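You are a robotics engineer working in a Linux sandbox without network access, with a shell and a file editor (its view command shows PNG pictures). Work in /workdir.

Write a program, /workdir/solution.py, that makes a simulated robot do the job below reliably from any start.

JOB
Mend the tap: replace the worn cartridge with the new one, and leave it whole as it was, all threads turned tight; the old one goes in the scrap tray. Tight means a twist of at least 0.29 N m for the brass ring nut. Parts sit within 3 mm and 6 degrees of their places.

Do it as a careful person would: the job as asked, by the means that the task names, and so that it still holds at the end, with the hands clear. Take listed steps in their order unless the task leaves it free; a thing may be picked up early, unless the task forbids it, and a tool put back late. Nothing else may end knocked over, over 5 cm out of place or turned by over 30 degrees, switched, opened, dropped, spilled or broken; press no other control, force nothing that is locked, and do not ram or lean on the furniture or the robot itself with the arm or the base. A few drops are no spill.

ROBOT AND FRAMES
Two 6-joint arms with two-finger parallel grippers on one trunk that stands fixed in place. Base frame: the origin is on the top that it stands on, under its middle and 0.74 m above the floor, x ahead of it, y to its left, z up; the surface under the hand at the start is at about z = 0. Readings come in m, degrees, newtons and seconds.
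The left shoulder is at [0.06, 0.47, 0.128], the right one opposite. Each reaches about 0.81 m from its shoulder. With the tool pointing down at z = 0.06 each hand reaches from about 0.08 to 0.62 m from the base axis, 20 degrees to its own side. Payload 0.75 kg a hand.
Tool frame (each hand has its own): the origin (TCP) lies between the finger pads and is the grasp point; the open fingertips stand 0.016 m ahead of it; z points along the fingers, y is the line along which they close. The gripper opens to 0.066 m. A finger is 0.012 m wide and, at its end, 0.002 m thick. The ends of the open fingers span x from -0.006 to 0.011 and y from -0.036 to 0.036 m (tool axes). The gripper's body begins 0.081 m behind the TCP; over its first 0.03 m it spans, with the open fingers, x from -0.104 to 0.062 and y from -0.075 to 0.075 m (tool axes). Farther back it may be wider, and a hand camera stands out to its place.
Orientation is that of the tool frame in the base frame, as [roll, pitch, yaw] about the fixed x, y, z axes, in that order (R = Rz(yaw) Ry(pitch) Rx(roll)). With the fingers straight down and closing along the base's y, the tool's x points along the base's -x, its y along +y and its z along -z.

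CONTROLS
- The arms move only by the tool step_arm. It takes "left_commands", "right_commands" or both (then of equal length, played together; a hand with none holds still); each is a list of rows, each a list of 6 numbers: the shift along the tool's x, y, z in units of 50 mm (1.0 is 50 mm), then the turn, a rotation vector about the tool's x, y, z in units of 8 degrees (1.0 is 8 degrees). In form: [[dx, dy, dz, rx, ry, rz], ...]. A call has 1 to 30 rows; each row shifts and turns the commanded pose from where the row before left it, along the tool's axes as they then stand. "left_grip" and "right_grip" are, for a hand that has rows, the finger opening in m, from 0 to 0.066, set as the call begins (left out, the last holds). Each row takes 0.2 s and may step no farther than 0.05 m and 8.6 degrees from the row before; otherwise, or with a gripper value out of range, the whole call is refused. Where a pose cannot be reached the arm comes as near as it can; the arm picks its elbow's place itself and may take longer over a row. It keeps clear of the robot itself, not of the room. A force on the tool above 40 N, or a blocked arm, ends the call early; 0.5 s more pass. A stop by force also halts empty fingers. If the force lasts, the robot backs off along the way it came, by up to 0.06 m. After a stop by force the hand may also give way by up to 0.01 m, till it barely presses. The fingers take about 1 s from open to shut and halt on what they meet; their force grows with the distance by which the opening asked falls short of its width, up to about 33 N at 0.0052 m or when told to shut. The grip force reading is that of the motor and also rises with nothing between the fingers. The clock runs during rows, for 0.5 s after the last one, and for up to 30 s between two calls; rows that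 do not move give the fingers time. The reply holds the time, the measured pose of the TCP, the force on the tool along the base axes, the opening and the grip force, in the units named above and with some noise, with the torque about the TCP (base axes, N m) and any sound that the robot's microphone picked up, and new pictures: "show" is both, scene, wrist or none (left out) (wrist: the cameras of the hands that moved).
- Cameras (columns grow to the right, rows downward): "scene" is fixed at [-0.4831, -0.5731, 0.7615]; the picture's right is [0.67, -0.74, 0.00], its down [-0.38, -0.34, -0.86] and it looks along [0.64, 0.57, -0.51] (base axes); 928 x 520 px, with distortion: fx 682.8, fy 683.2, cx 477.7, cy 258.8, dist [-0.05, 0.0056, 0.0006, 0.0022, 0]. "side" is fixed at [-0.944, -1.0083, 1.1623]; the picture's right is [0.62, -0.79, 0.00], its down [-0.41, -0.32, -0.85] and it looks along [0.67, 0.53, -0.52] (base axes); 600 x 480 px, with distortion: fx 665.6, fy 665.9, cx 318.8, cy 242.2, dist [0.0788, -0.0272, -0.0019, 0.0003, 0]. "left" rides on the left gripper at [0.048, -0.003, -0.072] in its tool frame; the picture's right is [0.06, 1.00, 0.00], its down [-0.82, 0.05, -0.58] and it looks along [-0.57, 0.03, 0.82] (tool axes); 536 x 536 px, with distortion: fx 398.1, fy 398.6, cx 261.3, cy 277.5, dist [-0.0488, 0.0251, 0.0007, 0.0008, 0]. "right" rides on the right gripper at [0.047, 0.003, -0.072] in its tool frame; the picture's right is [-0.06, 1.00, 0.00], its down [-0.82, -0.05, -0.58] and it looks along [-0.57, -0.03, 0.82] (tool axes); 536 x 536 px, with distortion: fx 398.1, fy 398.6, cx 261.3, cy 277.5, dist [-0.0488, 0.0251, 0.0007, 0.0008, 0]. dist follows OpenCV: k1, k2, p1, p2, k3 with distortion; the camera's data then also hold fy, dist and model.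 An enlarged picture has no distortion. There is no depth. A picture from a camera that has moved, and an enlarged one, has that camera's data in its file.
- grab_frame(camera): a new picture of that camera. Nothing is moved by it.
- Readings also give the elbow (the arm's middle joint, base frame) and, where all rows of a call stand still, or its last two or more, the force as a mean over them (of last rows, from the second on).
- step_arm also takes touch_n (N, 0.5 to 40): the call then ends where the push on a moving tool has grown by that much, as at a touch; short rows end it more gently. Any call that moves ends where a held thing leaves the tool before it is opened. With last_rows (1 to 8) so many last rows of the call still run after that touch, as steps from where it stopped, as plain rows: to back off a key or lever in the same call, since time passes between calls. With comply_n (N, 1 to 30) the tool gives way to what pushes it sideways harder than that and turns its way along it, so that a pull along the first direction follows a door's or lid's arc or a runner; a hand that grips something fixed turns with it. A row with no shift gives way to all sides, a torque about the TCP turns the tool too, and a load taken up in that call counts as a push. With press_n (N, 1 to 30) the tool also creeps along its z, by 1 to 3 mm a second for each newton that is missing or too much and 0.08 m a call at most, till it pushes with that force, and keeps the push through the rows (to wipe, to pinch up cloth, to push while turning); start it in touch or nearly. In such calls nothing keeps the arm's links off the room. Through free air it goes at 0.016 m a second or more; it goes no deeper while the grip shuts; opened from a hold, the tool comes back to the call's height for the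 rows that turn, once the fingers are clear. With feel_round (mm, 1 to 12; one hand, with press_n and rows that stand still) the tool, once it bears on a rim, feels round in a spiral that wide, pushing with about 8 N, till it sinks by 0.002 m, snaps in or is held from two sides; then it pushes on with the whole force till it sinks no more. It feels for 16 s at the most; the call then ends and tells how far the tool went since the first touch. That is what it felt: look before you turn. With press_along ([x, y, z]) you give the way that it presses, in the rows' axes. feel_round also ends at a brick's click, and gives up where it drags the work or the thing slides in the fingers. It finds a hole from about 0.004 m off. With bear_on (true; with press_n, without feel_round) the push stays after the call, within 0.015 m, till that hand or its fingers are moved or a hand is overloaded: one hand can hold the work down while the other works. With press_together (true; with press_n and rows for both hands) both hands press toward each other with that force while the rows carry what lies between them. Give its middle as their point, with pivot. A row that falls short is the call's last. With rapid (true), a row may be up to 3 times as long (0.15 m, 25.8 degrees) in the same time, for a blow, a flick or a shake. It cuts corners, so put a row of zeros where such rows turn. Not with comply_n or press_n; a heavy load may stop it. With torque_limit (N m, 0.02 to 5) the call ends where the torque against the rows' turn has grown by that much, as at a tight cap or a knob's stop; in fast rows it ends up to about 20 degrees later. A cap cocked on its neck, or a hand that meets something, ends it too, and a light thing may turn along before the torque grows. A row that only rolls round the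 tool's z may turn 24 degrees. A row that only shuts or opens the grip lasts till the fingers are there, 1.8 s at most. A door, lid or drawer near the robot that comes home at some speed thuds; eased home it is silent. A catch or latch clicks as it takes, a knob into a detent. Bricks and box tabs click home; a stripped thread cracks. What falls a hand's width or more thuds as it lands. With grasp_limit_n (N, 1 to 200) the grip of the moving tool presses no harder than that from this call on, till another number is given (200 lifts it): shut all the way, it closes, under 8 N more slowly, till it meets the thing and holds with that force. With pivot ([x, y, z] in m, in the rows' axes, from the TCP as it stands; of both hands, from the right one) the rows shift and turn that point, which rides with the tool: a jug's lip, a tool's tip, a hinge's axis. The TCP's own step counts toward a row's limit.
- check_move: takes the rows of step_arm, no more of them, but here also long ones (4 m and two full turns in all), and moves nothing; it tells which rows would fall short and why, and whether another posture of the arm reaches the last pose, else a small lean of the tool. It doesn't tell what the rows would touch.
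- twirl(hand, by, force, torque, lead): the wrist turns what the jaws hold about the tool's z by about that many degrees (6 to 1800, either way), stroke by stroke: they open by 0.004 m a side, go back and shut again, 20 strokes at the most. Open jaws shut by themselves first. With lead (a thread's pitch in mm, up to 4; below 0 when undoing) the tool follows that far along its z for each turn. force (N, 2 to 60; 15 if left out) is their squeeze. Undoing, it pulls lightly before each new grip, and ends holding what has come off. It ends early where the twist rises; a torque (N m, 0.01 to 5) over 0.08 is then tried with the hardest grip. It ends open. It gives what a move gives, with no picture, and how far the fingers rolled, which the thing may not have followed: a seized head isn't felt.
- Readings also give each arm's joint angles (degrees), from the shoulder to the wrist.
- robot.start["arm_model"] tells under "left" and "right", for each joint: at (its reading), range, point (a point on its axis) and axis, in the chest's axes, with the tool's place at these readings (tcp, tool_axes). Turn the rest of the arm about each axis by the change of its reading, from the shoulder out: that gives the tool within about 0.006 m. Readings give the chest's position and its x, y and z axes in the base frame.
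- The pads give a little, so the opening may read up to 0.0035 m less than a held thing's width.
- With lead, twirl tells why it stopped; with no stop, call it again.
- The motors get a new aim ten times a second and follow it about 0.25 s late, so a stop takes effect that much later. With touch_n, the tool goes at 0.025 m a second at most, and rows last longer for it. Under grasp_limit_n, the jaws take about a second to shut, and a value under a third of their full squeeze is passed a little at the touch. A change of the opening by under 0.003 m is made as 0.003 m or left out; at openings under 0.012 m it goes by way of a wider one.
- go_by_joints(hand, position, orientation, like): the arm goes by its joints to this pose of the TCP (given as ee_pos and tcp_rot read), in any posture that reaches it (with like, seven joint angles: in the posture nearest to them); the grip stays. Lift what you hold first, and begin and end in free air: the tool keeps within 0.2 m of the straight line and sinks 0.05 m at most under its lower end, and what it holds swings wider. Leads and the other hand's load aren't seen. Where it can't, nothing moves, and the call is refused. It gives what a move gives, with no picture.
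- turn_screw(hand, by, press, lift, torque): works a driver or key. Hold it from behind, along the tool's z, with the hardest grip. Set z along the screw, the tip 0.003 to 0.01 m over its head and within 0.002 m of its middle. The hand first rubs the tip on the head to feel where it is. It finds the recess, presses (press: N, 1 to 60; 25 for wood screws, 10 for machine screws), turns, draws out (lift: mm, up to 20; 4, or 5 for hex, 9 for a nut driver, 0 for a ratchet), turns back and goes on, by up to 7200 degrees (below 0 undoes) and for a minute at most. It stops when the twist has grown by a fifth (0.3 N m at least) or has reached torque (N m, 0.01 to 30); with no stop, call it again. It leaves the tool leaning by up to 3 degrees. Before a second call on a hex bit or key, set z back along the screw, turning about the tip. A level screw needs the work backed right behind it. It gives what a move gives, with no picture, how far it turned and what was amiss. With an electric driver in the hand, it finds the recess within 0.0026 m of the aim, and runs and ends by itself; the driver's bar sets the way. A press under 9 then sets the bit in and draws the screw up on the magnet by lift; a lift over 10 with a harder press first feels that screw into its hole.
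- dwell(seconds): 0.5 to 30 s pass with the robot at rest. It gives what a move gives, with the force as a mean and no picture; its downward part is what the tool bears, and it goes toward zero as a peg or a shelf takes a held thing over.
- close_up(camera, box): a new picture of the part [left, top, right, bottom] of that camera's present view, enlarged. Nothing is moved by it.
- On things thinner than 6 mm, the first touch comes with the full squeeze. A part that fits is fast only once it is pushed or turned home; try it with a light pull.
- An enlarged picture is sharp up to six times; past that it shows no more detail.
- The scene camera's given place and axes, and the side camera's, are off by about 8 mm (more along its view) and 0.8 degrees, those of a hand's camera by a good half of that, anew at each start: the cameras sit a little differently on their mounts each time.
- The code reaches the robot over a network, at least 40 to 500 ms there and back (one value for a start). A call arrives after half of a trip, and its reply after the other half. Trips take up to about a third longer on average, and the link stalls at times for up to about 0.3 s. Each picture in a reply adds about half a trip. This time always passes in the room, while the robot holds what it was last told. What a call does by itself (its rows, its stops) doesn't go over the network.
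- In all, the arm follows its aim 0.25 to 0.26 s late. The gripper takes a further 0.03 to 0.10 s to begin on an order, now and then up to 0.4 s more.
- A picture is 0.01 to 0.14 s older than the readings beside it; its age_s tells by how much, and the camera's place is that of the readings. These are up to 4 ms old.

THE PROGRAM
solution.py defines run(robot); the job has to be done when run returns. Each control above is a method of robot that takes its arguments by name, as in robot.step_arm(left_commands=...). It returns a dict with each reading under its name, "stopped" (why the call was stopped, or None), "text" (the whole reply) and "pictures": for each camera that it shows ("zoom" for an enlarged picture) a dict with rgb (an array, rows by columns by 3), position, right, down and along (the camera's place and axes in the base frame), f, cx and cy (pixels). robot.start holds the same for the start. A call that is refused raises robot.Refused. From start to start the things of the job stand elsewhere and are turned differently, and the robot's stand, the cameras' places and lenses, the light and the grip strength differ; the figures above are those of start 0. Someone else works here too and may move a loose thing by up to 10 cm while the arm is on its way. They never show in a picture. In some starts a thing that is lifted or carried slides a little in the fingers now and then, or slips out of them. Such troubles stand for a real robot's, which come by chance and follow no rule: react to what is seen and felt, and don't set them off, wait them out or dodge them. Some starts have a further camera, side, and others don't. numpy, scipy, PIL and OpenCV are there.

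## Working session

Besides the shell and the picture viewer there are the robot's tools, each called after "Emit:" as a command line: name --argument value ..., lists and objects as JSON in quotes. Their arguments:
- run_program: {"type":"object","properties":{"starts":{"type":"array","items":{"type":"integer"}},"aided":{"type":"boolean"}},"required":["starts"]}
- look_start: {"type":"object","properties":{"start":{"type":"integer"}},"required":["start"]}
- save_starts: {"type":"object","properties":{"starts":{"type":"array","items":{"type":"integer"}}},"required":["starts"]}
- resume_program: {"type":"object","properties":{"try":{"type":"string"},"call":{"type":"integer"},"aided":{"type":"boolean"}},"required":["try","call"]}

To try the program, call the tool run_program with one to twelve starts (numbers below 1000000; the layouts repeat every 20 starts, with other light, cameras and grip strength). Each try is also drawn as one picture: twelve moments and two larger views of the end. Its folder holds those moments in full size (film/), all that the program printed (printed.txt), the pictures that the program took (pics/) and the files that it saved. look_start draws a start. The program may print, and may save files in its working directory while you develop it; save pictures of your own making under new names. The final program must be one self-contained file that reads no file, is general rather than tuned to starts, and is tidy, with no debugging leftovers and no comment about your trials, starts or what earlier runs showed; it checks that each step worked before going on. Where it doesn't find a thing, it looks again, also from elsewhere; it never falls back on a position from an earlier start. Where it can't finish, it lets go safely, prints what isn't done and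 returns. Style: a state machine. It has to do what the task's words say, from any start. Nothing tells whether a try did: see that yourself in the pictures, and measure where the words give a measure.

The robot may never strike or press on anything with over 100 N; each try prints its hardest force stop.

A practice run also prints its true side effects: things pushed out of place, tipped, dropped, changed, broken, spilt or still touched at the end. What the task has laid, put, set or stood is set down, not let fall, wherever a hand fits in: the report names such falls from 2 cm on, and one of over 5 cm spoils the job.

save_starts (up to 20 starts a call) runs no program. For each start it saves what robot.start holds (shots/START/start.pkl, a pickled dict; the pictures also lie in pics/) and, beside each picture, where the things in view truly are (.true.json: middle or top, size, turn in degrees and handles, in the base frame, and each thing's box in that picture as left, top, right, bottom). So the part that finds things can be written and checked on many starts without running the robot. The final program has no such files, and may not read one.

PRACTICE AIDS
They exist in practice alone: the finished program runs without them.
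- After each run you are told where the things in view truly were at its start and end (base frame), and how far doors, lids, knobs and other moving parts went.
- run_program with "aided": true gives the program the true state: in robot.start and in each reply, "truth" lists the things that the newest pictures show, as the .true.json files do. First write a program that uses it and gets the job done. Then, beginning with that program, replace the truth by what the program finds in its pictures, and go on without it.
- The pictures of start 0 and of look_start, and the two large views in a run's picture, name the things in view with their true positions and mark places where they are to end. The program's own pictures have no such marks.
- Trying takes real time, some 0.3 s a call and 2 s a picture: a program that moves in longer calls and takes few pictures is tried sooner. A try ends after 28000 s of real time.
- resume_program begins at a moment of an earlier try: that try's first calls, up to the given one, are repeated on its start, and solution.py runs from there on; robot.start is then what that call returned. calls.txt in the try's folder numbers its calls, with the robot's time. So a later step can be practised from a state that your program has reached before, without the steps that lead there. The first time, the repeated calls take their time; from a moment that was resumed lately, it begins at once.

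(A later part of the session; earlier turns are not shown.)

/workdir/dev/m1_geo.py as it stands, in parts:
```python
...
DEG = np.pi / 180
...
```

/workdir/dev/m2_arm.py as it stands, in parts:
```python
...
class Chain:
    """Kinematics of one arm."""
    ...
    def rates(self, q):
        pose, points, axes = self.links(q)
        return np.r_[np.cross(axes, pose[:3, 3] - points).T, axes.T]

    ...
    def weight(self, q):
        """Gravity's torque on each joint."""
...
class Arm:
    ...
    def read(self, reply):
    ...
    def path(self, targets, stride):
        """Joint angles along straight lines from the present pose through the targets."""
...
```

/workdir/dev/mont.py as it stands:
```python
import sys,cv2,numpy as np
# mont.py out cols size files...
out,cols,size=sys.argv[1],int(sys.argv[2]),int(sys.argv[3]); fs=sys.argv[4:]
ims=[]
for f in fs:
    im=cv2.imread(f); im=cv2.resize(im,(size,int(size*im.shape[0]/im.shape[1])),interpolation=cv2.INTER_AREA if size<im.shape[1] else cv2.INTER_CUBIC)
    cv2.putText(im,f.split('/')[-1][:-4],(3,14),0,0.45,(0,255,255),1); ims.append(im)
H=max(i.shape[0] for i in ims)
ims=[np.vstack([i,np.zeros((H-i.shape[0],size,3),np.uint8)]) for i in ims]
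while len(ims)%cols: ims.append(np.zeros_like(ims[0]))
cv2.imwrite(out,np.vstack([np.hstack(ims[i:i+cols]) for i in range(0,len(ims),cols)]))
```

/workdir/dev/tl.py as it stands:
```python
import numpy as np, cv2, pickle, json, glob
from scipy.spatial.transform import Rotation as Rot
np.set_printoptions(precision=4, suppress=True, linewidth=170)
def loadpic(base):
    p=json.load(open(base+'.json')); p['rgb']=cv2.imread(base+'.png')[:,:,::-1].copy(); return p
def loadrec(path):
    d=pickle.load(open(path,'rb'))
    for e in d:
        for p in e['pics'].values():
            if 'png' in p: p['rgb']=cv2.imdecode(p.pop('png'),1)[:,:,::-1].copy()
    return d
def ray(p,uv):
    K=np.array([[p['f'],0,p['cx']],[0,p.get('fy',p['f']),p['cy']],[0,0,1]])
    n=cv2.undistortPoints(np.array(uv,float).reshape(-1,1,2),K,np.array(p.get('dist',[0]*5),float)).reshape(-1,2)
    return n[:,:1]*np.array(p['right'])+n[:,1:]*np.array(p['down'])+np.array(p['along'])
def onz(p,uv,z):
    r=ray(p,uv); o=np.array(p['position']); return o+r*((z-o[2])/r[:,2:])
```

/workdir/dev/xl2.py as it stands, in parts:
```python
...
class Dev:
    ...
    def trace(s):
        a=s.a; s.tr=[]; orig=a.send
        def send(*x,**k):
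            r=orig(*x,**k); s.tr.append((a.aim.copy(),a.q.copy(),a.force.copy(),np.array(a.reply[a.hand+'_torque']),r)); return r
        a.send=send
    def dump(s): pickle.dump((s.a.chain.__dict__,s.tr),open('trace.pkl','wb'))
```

```bash
cd /workdir/runs/013_start0; python3 - <<'E'
import re
cur=None; names=['white','chrome','tap lever','red']; k=-1
for l in open('log.txt'):
    if l.startswith('STATE'): continue
    if l.startswith('picked'): k+=1
    if l.startswith('    '):
        if names[k] in l: print(l.rstrip())
    else: print(re.sub(r' T \[.*?\]| g [0-9.]+','',l.rstrip())[:150])
E
tail -1 calls.txt
```

```text
picked     t880 [-117.4  134.3   18.1] tilt [-0.1 -0.1] hd -0.0 F [ 0.5 -1.9 -0.7] w 40.8
over       t888 [  0.2   0.4 161.7] tilt [ 0.  -0.1] hd -57.2 F [ 0.5 -0.5  2.3] w 40.8
       white limit ring [0.269, 0.152, 0.149] [0.042, 0.042, 0.009] -91.0 0 [0.144, 0.154]
push 159   t890 [  0.1   0.2 159.5] tilt [-0. -0.] hd -57.3 F [ 0.6 -0.5  2.3] w 40.8
push 156   t892 [  0.3   0.2 156.4] tilt [ 0.  -0.1] hd -57.3 F [ 0.6 -0.6  2.7] w 40.8
push 153   t893 [  0.9  -0.7 155.1] tilt [ 0.2 -0.3] hd -57.2 F [ 1.  -1.6  5.1] w 40.8
push 150   t894 [  1.5  -1.4 151.3] tilt [ 0.3 -0.4] hd -57.2 F [ 2.2 -2.3  3.9] w 40.8
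push 147   t896 [  1.4  -1.3 148.8] tilt [ 0.4 -0.5] hd -57.1 F [ 2.5 -2.8  3.6] w 40.8
push 144   t897 [  1.5  -1.5 145.2] tilt [ 0.4 -0.5] hd -57.1 F [ 2.2 -3.   3.3] w 40.8
push 141   t898 [  1.3  -1.6 143. ] tilt [ 0.4 -0.4] hd -57.1 F [ 2.3 -2.6  3.4] w 40.8
push 138   t900 [  1.5  -1.5 140.5] tilt [ 0.4 -0.4] hd -56.9 F [ 2.4 -2.9  6.1] w 40.8
push 135   t901 [  1.5  -1.6 140. ] tilt [ 0.5 -0.6] hd -57.0 F [ 1.8 -1.3 13.6] w 40.8
relaxed    t902 [  1.4  -1.6 140.1] tilt [ 0.5 -0.6] hd -56.9 F [-1.1  1.4 -1.3] w 40.8
       white limit ring [0.27, 0.15, 0.128] [0.042, 0.042, 0.009] -91.0 0 [0.123, 0.132]
left       t906 [ -0.1  -0.9 239.2] tilt [-0.  -0.1] hd -57.6 F [-2.1  2.3 -3. ] w 65.8
       white limit ring [0.27, 0.15, 0.128] [0.042, 0.042, 0.009] -91.0 0 [0.123, 0.132]
picked     t918 [ -0.3 133.3  32.5] tilt [-0.   0.1] hd 0.4 F [ 1.3 -1.4 -0.4] w 53.0
over       t927 [  0.1   0.4 175.5] tilt [-0.1  0. ] hd -57.2 F [-0.3 -1.   1.5] w 53.0
       chrome dome [0.27, 0.149, 0.162] [0.055, 0.055, 0.039] -91.0 0 [0.142, 0.182]
push 172   t929 [ -0.1   0.8 172.3] tilt [0. 0.] hd -57.3 F [ 0.8 -1.7  1.8] w 53.0
push 169   t930 [  0.3   0.6 169.4] tilt [ 0.1 -0.1] hd -57.2 F [ 0.5 -0.7  1.9] w 53.0
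push 166   t931 [  0.1   0.7 166.8] tilt [ 0.1 -0.1] hd -57.2 F [ 0.8 -0.7  2. ] w 53.0
push 163   t933 [  0.7  -0.2 163.9] tilt [ 0.2 -0.2] hd -57.3 F [ 0.5 -0.6  2.2] w 53.0
push 160   t934 [  0.5   0.3 160.5] tilt [ 0.2 -0.2] hd -57.1 F [ 0.5 -0.7  2.4] w 53.0
push 157   t935 [  0.4   0.7 157.4] tilt [ 0.2 -0.2] hd -57.1 F [ 0.2 -0.7  2.1] w 53.0
push 154   t936 [  0.1   0.8 154.4] tilt [ 0.2 -0.2] hd -57.0 F [-0.  -0.4  3.9] w 53.0
push 151   t938 [  0.3   0.6 151.3] tilt [ 0.2 -0.1] hd -57.0 F [-0.  -0.1  2.8] w 53.0
push 148   t939 [  0.2   0.9 148.3] tilt [ 0.2 -0.1] hd -57.1 F [ 0.2 -0.5  2.2] w 53.0
push 145   t940 [ -0.1   1.2 145.1] tilt [ 0.2 -0.1] hd -57.0 F [ 0.5 -0.8  2.1] w 53.0
push 142   t942 [  0.1   0.7 142.2] tilt [0.1 0. ] hd -56.9 F [0.1 0.2 3. ] w 53.0
push 139   t943 [ -0.1   1.  139.2] tilt [ 0.2 -0.1] hd -56.8 F [ 0.6 -0.5  2.3] w 53.0
push 136   t944 [  0.2   1.1 136.4] tilt [ 0.2 -0.1] hd -56.9 F [ 0.7 -0.5  2.5] w 53.0
push 133   t945 [ -0.1   0.7 134.6] tilt [ 0.2 -0.2] hd -57.1 F [ 0.1 -0.5  5.8] w 53.0
push 130   t946 [ -0.1   0.9 134. ] tilt [ 0.3 -0.3] hd -57.0 F [-1.3  1.3 13.6] w 53.0
push 127   t948 [ -0.2   0.9 134. ] tilt [ 0.5 -0.5] hd -57.1 F [-2.3  2.1 16.7] w 53.0
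push 124   t949 [ -0.2   0.6 133.2] tilt [ 0.6 -0.8] hd -57.1 F [-2.9  3.7 19.5] w 53.0
push 121   t950 [  0.1   0.1 132. ] tilt [ 0.7 -0.9] hd -57.0 F [-3.5  4.6 21.1] w 53.0
push 118   t952 [  0.5  -0.2 130.5] tilt [ 1.  -1.2] hd -57.1 F [-2.8  4.2 22.2] w 53.0
push 115   t953 [  0.1  -0.  128.1] tilt [ 1.  -1.4] hd -56.9 F [-2.4  3.4 23.3] w 53.0  ['heard: snap']
push 112   t954 [  0.5  -0.6 126.9] tilt [ 1.1 -1.4] hd -56.9 F [-3.4  4.4 24.1] w 53.0
relaxed    t955 [  0.6  -0.7 126.5] tilt [ 1.2 -1.5] hd -56.9 F [ 2.7 -3.1 -1.3] w 53.0
       chrome dome [0.27, 0.15, 0.12] [0.055, 0.055, 0.039] -90.0 0 [0.1, 0.139]
left       t959 [  0.1   0.1 239.1] tilt [0.1 0.1] hd -57.0 F [-3.7  4.6 -3.6] w 66.0
       chrome dome [0.27, 0.15, 0.12] [0.055, 0.055, 0.039] -90.0 0 [0.1, 0.139]
picked     t984 [ -1.  226.9  24.1] tilt [ 0.2 -0.2] hd -0.5 F [-1.6  0.7  0.3] w 47.3
over       t994 [  0.1   0.5 186.8] tilt [-0.2  0. ] hd -0.0 F [ 0.5 -1.3 -2.4] w 47.3
       tap lever [0.234, 0.152, 0.18] [0.048, 0.121, 0.034] -92.0 1 [0.162, 0.198]
push 184   t996 [  0.7   0.6 183.5] tilt [ 0.2 -0.1] hd 0.0 F [ 2.2 -2.8  0.9] w 47.3
push 182   t997 [  0.1  -0.1 182.7] tilt [ 0.1 -0.2] hd 0.1 F [ 1.4 -1.9  0.8] w 47.3
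push 180   t998 [ -0.3   0.7 180. ] tilt [-0.  -0.1] hd 0.1 F [ 1.2 -2.3  1.3] w 47.3
push 178   t1000 [ -0.3   0.5 177.9] tilt [-0.  -0.2] hd 0.1 F [ 1.3 -2.3  1.2] w 47.3
push 176   t1001 [ -0.1   0.2 177.3] tilt [ 0.1 -0.4] hd 0.0 F [ 0.4 -0.8  1.5] w 47.3
push 174   t1002 [ -0.2   0.3 175.2] tilt [ 0.1 -0.4] hd 0.1 F [ 0.7 -1.6  1.1] w 47.3
push 172   t1004 [  0.    0.4 173.7] tilt [ 0.  -0.4] hd 0.1 F [ 0.8 -1.5  1.3] w 47.3
push 170   t1005 [ -0.2   0.4 172. ] tilt [ 0.1 -0.5] hd 0.1 F [ 0.1 -0.4  1.2] w 47.3
push 168   t1006 [ -0.4   0.4 170.9] tilt [ 0.  -0.4] hd 0.1 F [ 0.2 -0.9  1.4] w 47.3
push 166   t1007 [ -0.3   0.4 167.7] tilt [ 0.  -0.4] hd 0.0 F [ 0.2 -1.2  1.4] w 47.3
push 164   t1009 [ -0.2   0.4 165.5] tilt [ 0.  -0.4] hd 0.1 F [-0.  -0.7  1.5] w 47.3
push 162   t1010 [ -0.    0.2 165.2] tilt [ 0.  -0.4] hd 0.1 F [-0.1 -1.9  9. ] w 47.3
push 160   t1011 [ -0.1   0.2 165.3] tilt [ 0.2 -0.6] hd 0.1 F [-0.9 -0.6 11.9] w 47.3
push 158   t1012 [ -0.2   0.2 165.2] tilt [ 0.3 -0.8] hd -0.0 F [-1.1  0.4 14.3] w 47.3
push 156   t1014 [ -0.2   0.1 165.1] tilt [ 0.4 -1.1] hd 0.0 F [-1.9  1.  16.1] w 47.3
push 154   t1015 [ -0.4   0.2 165. ] tilt [ 0.7 -1.3] hd 0.0 F [-2.1  2.4 18.2] w 47.3
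push 152   t1016 [ -0.4   0.4 163.5] tilt [ 0.7 -1.2] hd 0.0 F [-2.9  3.4 19.2] w 47.3  ['heard: snap']
push 150   t1018 [ -0.    0.3 162.3] tilt [ 0.8 -1.4] hd 0.3 F [-2.6  3.2 21.4] w 47.3
push 148   t1019 [ -0.1   0.2 161.5] tilt [ 0.9 -1.4] hd 0.4 F [-3.5  4.  22.2] w 47.3
push 146   t1020 [  0.3   0.5 160.3] tilt [ 0.9 -1.5] hd 0.4 F [-3.6  4.5 24.3] w 47.3
push 144   t1021 [  0.4   0.5 159.8] tilt [ 0.9 -1.6] hd 0.4 F [-4.8  5.7 23.8] w 47.3
push 142   t1023 [  0.5   0.4 158.8] tilt [ 0.9 -1.6] hd 0.4 F [-5.1  6.2 25.4] w 47.3
relaxed    t1024 [  0.7   0.4 158.3] tilt [ 1.  -1.7] hd 0.4 F [ 0.8 -3.7  1.8] w 47.3
       tap lever [0.233, 0.151, 0.157] [0.048, 0.121, 0.034] -92.0 0 [0.14, 0.174]
left       t1028 [  1.4   1.4 239.8] tilt [ 0.1 -0.4] hd 0.0 F [-3.4  5.2 -3.7] w 66.0
       tap lever [0.233, 0.151, 0.157] [0.048, 0.121, 0.034] -92.0 0 [0.14, 0.174]
picked     t1052 [-65.2 134.8  26. ] tilt [-0.1 -0.1] hd 0.2 F [ 0.8 -0.6 -0.6] w 20.3
over       t1060 [ -0.3  -0.1 197.2] tilt [-0.1 -0.1] hd -57.2 F [ 3.3 -3.7  2. ] w 20.3
       red index button [0.27, 0.15, 0.179] [0.022, 0.022, 0.016] -91.0 0 [0.171, 0.187]
push 196   t1062 [  0.3  -0.2 195.9] tilt [ 0.  -0.2] hd -57.2 F [ 0.8 -2.4  2.2] w 20.3
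push 194   t1063 [  0.2  -0.1 195.7] tilt [ 0.1 -0.1] hd -57.2 F [ 1.2 -1.9  2.2] w 20.3
push 192   t1065 [ -0.2   0.4 192.9] tilt [ 0. -0.] hd -57.3 F [ 1.5 -2.1  2.3] w 20.3
push 190   t1066 [ -0.2   0.1 191.9] tilt [ 0.1 -0.1] hd -57.2 F [ 1.2 -1.8  2.2] w 20.3
push 188   t1067 [ -0.3   0.2 190.1] tilt [ 0.1 -0.1] hd -57.2 F [ 0.9 -1.6  1.9] w 20.3
push 186   t1068 [  0.1   0.2 188.3] tilt [ 0.1 -0.3] hd -57.2 F [ 0.9 -1.5  2.2] w 20.3
push 184   t1070 [  0.3  -0.  187.2] tilt [ 0.2 -0.3] hd -57.2 F [ 1.1 -2.2  7.7] w 20.3
push 182   t1071 [  0.2  -0.  187.2] tilt [ 0.4 -0.6] hd -57.1 F [ 1.  -1.9 10.7] w 20.3
push 180   t1072 [  0.1   0.1 187.1] tilt [ 0.5 -0.7] hd -57.1 F [ 0.5 -0.8 12.4] w 20.3
push 178   t1074 [ -0.1   0.4 186. ] tilt [ 0.6 -0.9] hd -57.1 F [-0.1 -0.4 13.5] w 20.3  ['heard: snap']
push 176   t1075 [ -0.1   0.5 186. ] tilt [ 0.7 -1. ] hd -57.0 F [ 0.1  0.3 15.9] w 20.3
push 174   t1076 [ -0.    0.5 186.1] tilt [ 0.9 -1.3] hd -56.9 F [-0.3  1.2 17.9] w 20.3
push 172   t1077 [ -0.    0.5 186. ] tilt [ 1.1 -1.5] hd -57.1 F [-1.2  2.1 20.8] w 20.3
push 170   t1078 [ -0.    0.5 186. ] tilt [ 1.2 -1.7] hd -57.1 F [-2.   3.4 23.5] w 20.3
push 168   t1080 [  0.1   0.  184.7] tilt [ 1.2 -1.8] hd -57.3 F [-2.3  2.8 24.3] w 20.3
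push 166   t1081 [  0.4  -0.2 183.8] tilt [ 1.4 -2. ] hd -57.2 F [-1.9  1.9 25. ] w 20.3
relaxed    t1082 [  0.4  -0.3 183.6] tilt [ 1.5 -2. ] hd -57.2 F [ 2.4 -4.1  0. ] w 20.3
       red index button [0.27, 0.15, 0.168] [0.022, 0.022, 0.016] -91.0 0 [0.16, 0.176]
left       t1086 [ -0.7   1.2 240.4] tilt [ 0.5 -0.1] hd -57.0 F [-2.2  4.9 -2.9] w 40.3
       red index button [0.27, 0.15, 0.168] [0.022, 0.022, 0.016] -91.0 0 [0.16, 0.176]
737 1086.3 s grab_frame
```

```bash
cd /workdir; python3 - <<'E'
import json,glob,pickle,numpy as np
for s in range(20):
    T={}
    for f in glob.glob(f'shots/{s}/pics/*.true.json'):
        for t in json.load(open(f))['things']:
            if 'centre' in t: T[t['name']]=t
    p=pickle.load(open(f'shots/{s}/start.pkl','rb'))
    g=lambda n:(T[n]['centre'][:2],T[n]['yaw']) if n in T else None
    print(s,'tap',g('chrome dome'),'new',g('new cartridge')[0] if g('new cartridge') else None,'tray',g('scrap tray'),'leaf',g('tap leaflet'),'L',np.round(p['left_ee_pos'],2),'R',np.round(p['right_ee_pos'],2),'side' in p['pictures'], set(T)-{'chrome dome','new cartridge','scrap tray','tap leaflet','tap lever','red index button'} or '')
E
python3 dev/mont.py /tmp/a.png 4 480 $(for s in $(seq 0 19); do echo shots/$s/pics/000_scene.png; done)
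python3 - <<'E'
import pickle,numpy as np,sys
src=open('/workdir/dev/m1_geo.py').read()+open('/workdir/dev/m2_arm.py').read(); exec(src)
np.set_printoptions(precision=3,suppress=True,linewidth=170)
tr=[]
for r in ('012','013'):
    cd,t=pickle.load(open(f'/workdir/runs/{r}_start0/trace.pkl','rb')); tr+=t
c=Chain.__new__(Chain); c.__dict__=cd
A=np.array([t[0]-t[1] for t in tr]); TAU=np.array([c.rates(t[1]).T@np.r_[t[2],t[3]] for t in tr]); W=np.array([c.weight(t[1]) for t in tr]); F=np.array([t[2] for t in tr])
for j in range(6):
    X=np.c_[TAU[:,j],W[:,j],np.ones(len(A))]; k,*_=np.linalg.lstsq(X,A[:,j]/DEG,rcond=None); print(j,k,'K',-1/k[0]/DEG,'res',np.std(X@k-A[:,j]/DEG),'tau range',TAU[:,j].min(),TAU[:,j].max())
pickle.dump((A,TAU,W,F),open('/tmp/k.pkl','wb'))
E
```

```text
0 tap ([0.27, 0.15], -90.0) new [0.138, 0.089] tray ([0.293, -0.181], -101.0) leaf ([0.479, 0.342], -95.0) L [0.35 0.35 0.29] R [ 0.3  -0.47  0.32] True 
1 tap ([0.32, 0.1], -90.0) new [0.26, -0.007] tray ([0.173, -0.117], -77.0) leaf ([0.563, 0.433], -105.0) L [0.31 0.16 0.29] R [ 0.3  -0.47  0.33] True 
2 tap ([0.27, 0.05], -90.0) new [0.397, -0.054] tray ([0.163, -0.151], -65.0) leaf ([0.449, 0.35], -98.0) L [0.27 0.1  0.29] R [ 0.27 -0.11  0.29] True 
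3 tap ([0.27, 0.05], -90.0) new [0.271, -0.081] tray ([0.141, -0.13], -79.0) leaf ([0.502, 0.395], -89.0) L [0.27 0.09 0.29] R [ 0.26 -0.12  0.29] True 
4 tap ([0.32, 0.1], -90.0) new [0.425, -0.004] tray ([0.211, -0.121], -111.0) leaf ([0.494, 0.382], -81.0) L [0.29 0.2  0.29] R [ 0.28 -0.07  0.29] True 
5 tap ([0.27, 0.15], -90.0) new [0.134, 0.126] tray None leaf ([0.467, 0.474], -96.0) L [0.3  0.3  0.34] R [ 0.3  -0.47  0.33] True 
6 tap ([0.27, 0.15], -90.0) new [0.239, -0.045] tray ([0.198, -0.177], -121.0) leaf ([0.479, 0.378], -70.0) L [0.31 0.28 0.32] R [ 0.3  -0.47  0.33] True 
7 tap ([0.27, 0.15], -90.0) new [0.264, -0.049] tray ([0.118, -0.162], -105.0) leaf ([0.55, 0.36], -74.0) L [0.33 0.26 0.29] R [ 0.28 -0.06  0.29] True 
8 tap ([0.22, 0.0], -90.0) new [0.263, 0.129] tray ([0.344, -0.109], -138.0) leaf ([0.512, 0.257], -73.0) L [0.27 0.09 0.29] R [ 0.28 -0.09  0.29] True 
9 tap ([0.27, 0.15], -90.0) new [0.291, 0.032] tray None leaf ([0.453, 0.411], -89.0) L [0.35 0.32 0.29] R [ 0.3  -0.47  0.32] True 
10 tap ([0.07, 0.15], -90.0) new [0.101, -0.023] tray None leaf ([0.29, 0.335], -101.0) L [0.36 0.42 0.29] R [ 0.3  -0.47  0.33] True 
11 tap ([0.27, 0.15], -90.0) new [0.224, -0.025] tray None leaf ([0.482, 0.494], -78.0) L [0.35 0.34 0.29] R [ 0.3  -0.47  0.33] True 
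12 tap ([0.27, 0.15], -90.0) new [0.398, 0.043] tray None leaf ([0.534, 0.315], -85.0) L [0.28 0.22 0.31] R [ 0.3  -0.47  0.32] True 
13 tap ([0.27, 0.05], -90.0) new [0.3, -0.07] tray ([0.16, -0.138], -111.0) leaf ([0.542, 0.185], -94.0) L [0.32 0.16 0.29] R [ 0.26 -0.12  0.29] True 
14 tap ([0.22, 0.1], -90.0) new [0.201, -0.043] tray ([0.061, -0.153], -60.0) leaf ([0.429, 0.383], -89.0) L [0.28 0.21 0.29] R [ 0.28 -0.08  0.29] True 
15 tap ([0.32, 0.1], -90.0) new [0.453, 0.035] tray ([0.307, -0.134], -70.0) leaf ([0.454, 0.387], -74.0) L [0.3  0.19 0.29] R [ 0.28 -0.05  0.29] True 
16 tap ([0.07, 0.15], -90.0) new [0.088, 0.007] tray None leaf ([0.311, 0.277], -80.0) L [0.4  0.42 0.29] R [ 0.4  -0.47  0.29] True 
17 tap ([0.32, 0.1], -90.0) new [0.21, 0.066] tray ([0.183, -0.075], -118.0) leaf ([0.546, 0.356], -89.0) L [0.29 0.2  0.29] R [ 0.28 -0.05  0.29] True 
18 tap ([0.22, 0.05], -90.0) new [0.133, -0.033] tray ([0.183, -0.265], -82.0) leaf ([0.526, 0.266], -102.0) L [0.27 0.11 0.29] R [ 0.27 -0.11  0.29] True 
19 tap ([0.32, 0.1], -90.0) new [0.235, 0.031] tray ([0.376, -0.16], -68.0) leaf ([0.472, 0.461], -73.0) L [0.29 0.2  0.31] R [ 0.28 -0.06  0.29] True 
0 [-0.773  0.    -0.004] K 74.0885567878455 res 0.19240418840259363 tau range -0.44257041064657493 0.5099200491034096
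1 [-0.226 -0.269  0.517] K 253.77480282350677 res 0.34883800735074805 tau range -9.4953894902183 1.1440754120856569
2 [-0.203 -0.09   0.17 ] K 281.970027557766 res 0.2437448680562128 tau range -6.5907028846943465 2.131458756510924
3 [-0.379 -0.525 -0.063] K 151.179763312465 res 0.17870067596291309 tau range -0.2940269543124638 0.4432345223682498
4 [ -0.225 -16.538  -0.856] K 254.3694456871363 res 0.3565605598425814 tau range -1.3317785510222526 2.095192856258386
5 [-5.393  0.     0.066] K 10.624923695480616 res 0.3074504921412729 tau range -0.07333967880283078 0.648868640970386
```

View /tmp/a.png

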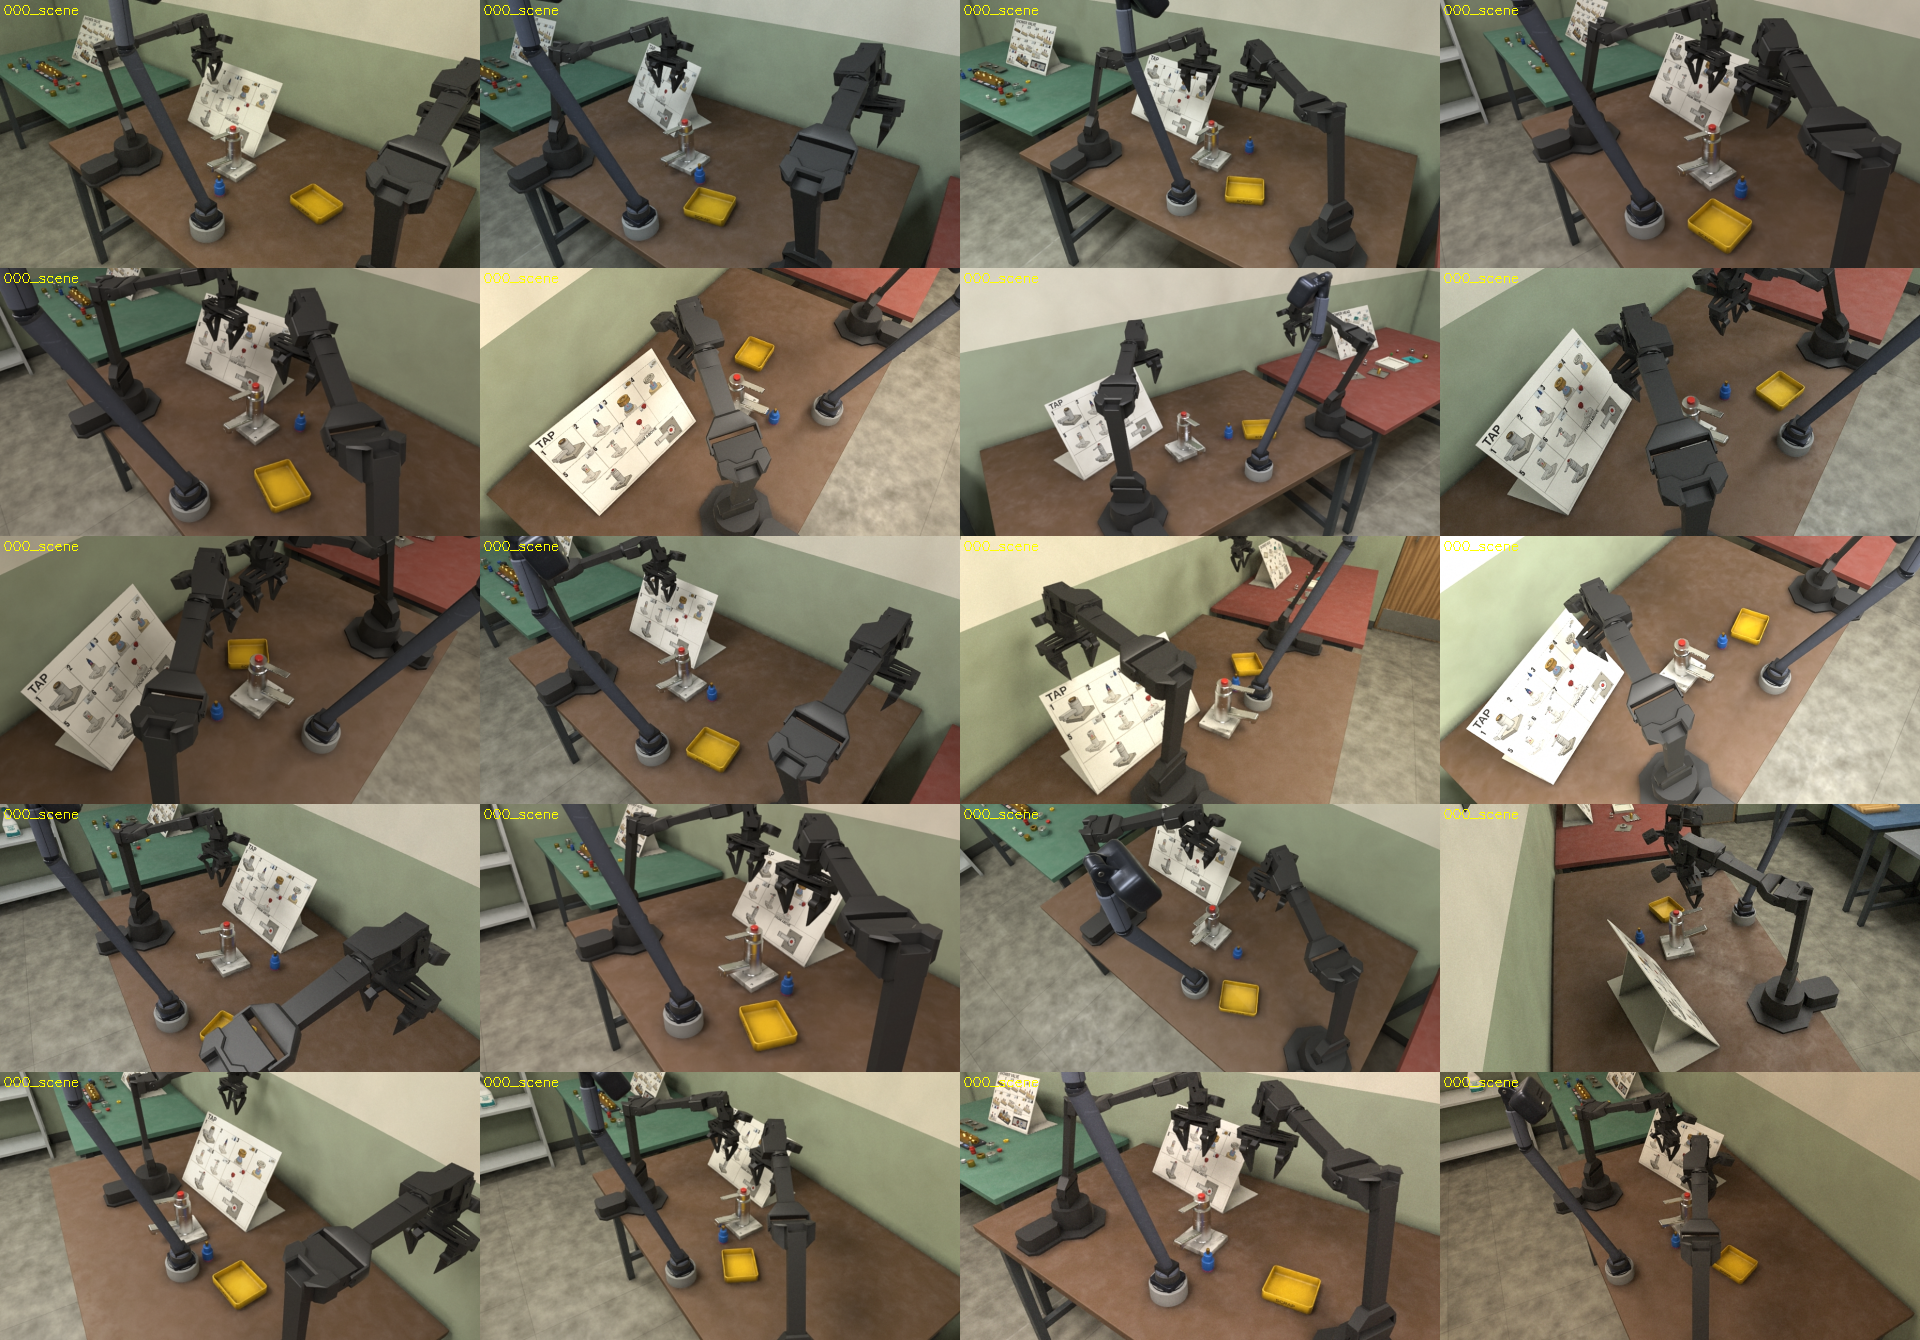

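```bash
cd /workdir; cat > dev/sheet.py <<'E'
import sys; sys.path.insert(0,'/workdir/dev')
from tl import *
def recs(runs):
    out=[]
    for r in runs:
        for e in loadrec(glob.glob(f'/workdir/runs/{r}_start*/rec.pkl')[0]): e['run']=r; out.append(e)
    return out
def sheet(ims,path,cols=4,size=480):
    ims=[cv2.resize(i,(size,int(size*i.shape[0]/i.shape[1])),interpolation=cv2.INTER_CUBIC if i.shape[1]<size else cv2.INTER_AREA) for i in ims]
    while len(ims)%cols: ims.append(ims[0]*0)
    cv2.imwrite(path,np.vstack([np.hstack(ims[i:i+cols]) for i in range(0,len(ims),cols)]))
E
python3 - <<'E'
import sys; sys.path.insert(0,'/workdir/dev')
from sheet import *
R=recs(['011','013'])
ims=[]
for n in ('new','ring','dome','lever','button'):
    o=[e for e in R if e['tag']==n+'_over']
    for e in (o[1],[e for e in R if e['tag']==n+'_up'][0],[e for e in R if e['tag']==n+'_over_tap'][0]):
        ims.append(e['pics']['p']['rgb'][40:440,60:460,::-1].copy())
sheet(ims,'/tmp/a.png',cols=5,size=380) if 0 else sheet([ims[j*3+i] for i in range(3) for j in range(5)],'/tmp/a.png',cols=5,size=400)
E
```

```text
(no output)
```

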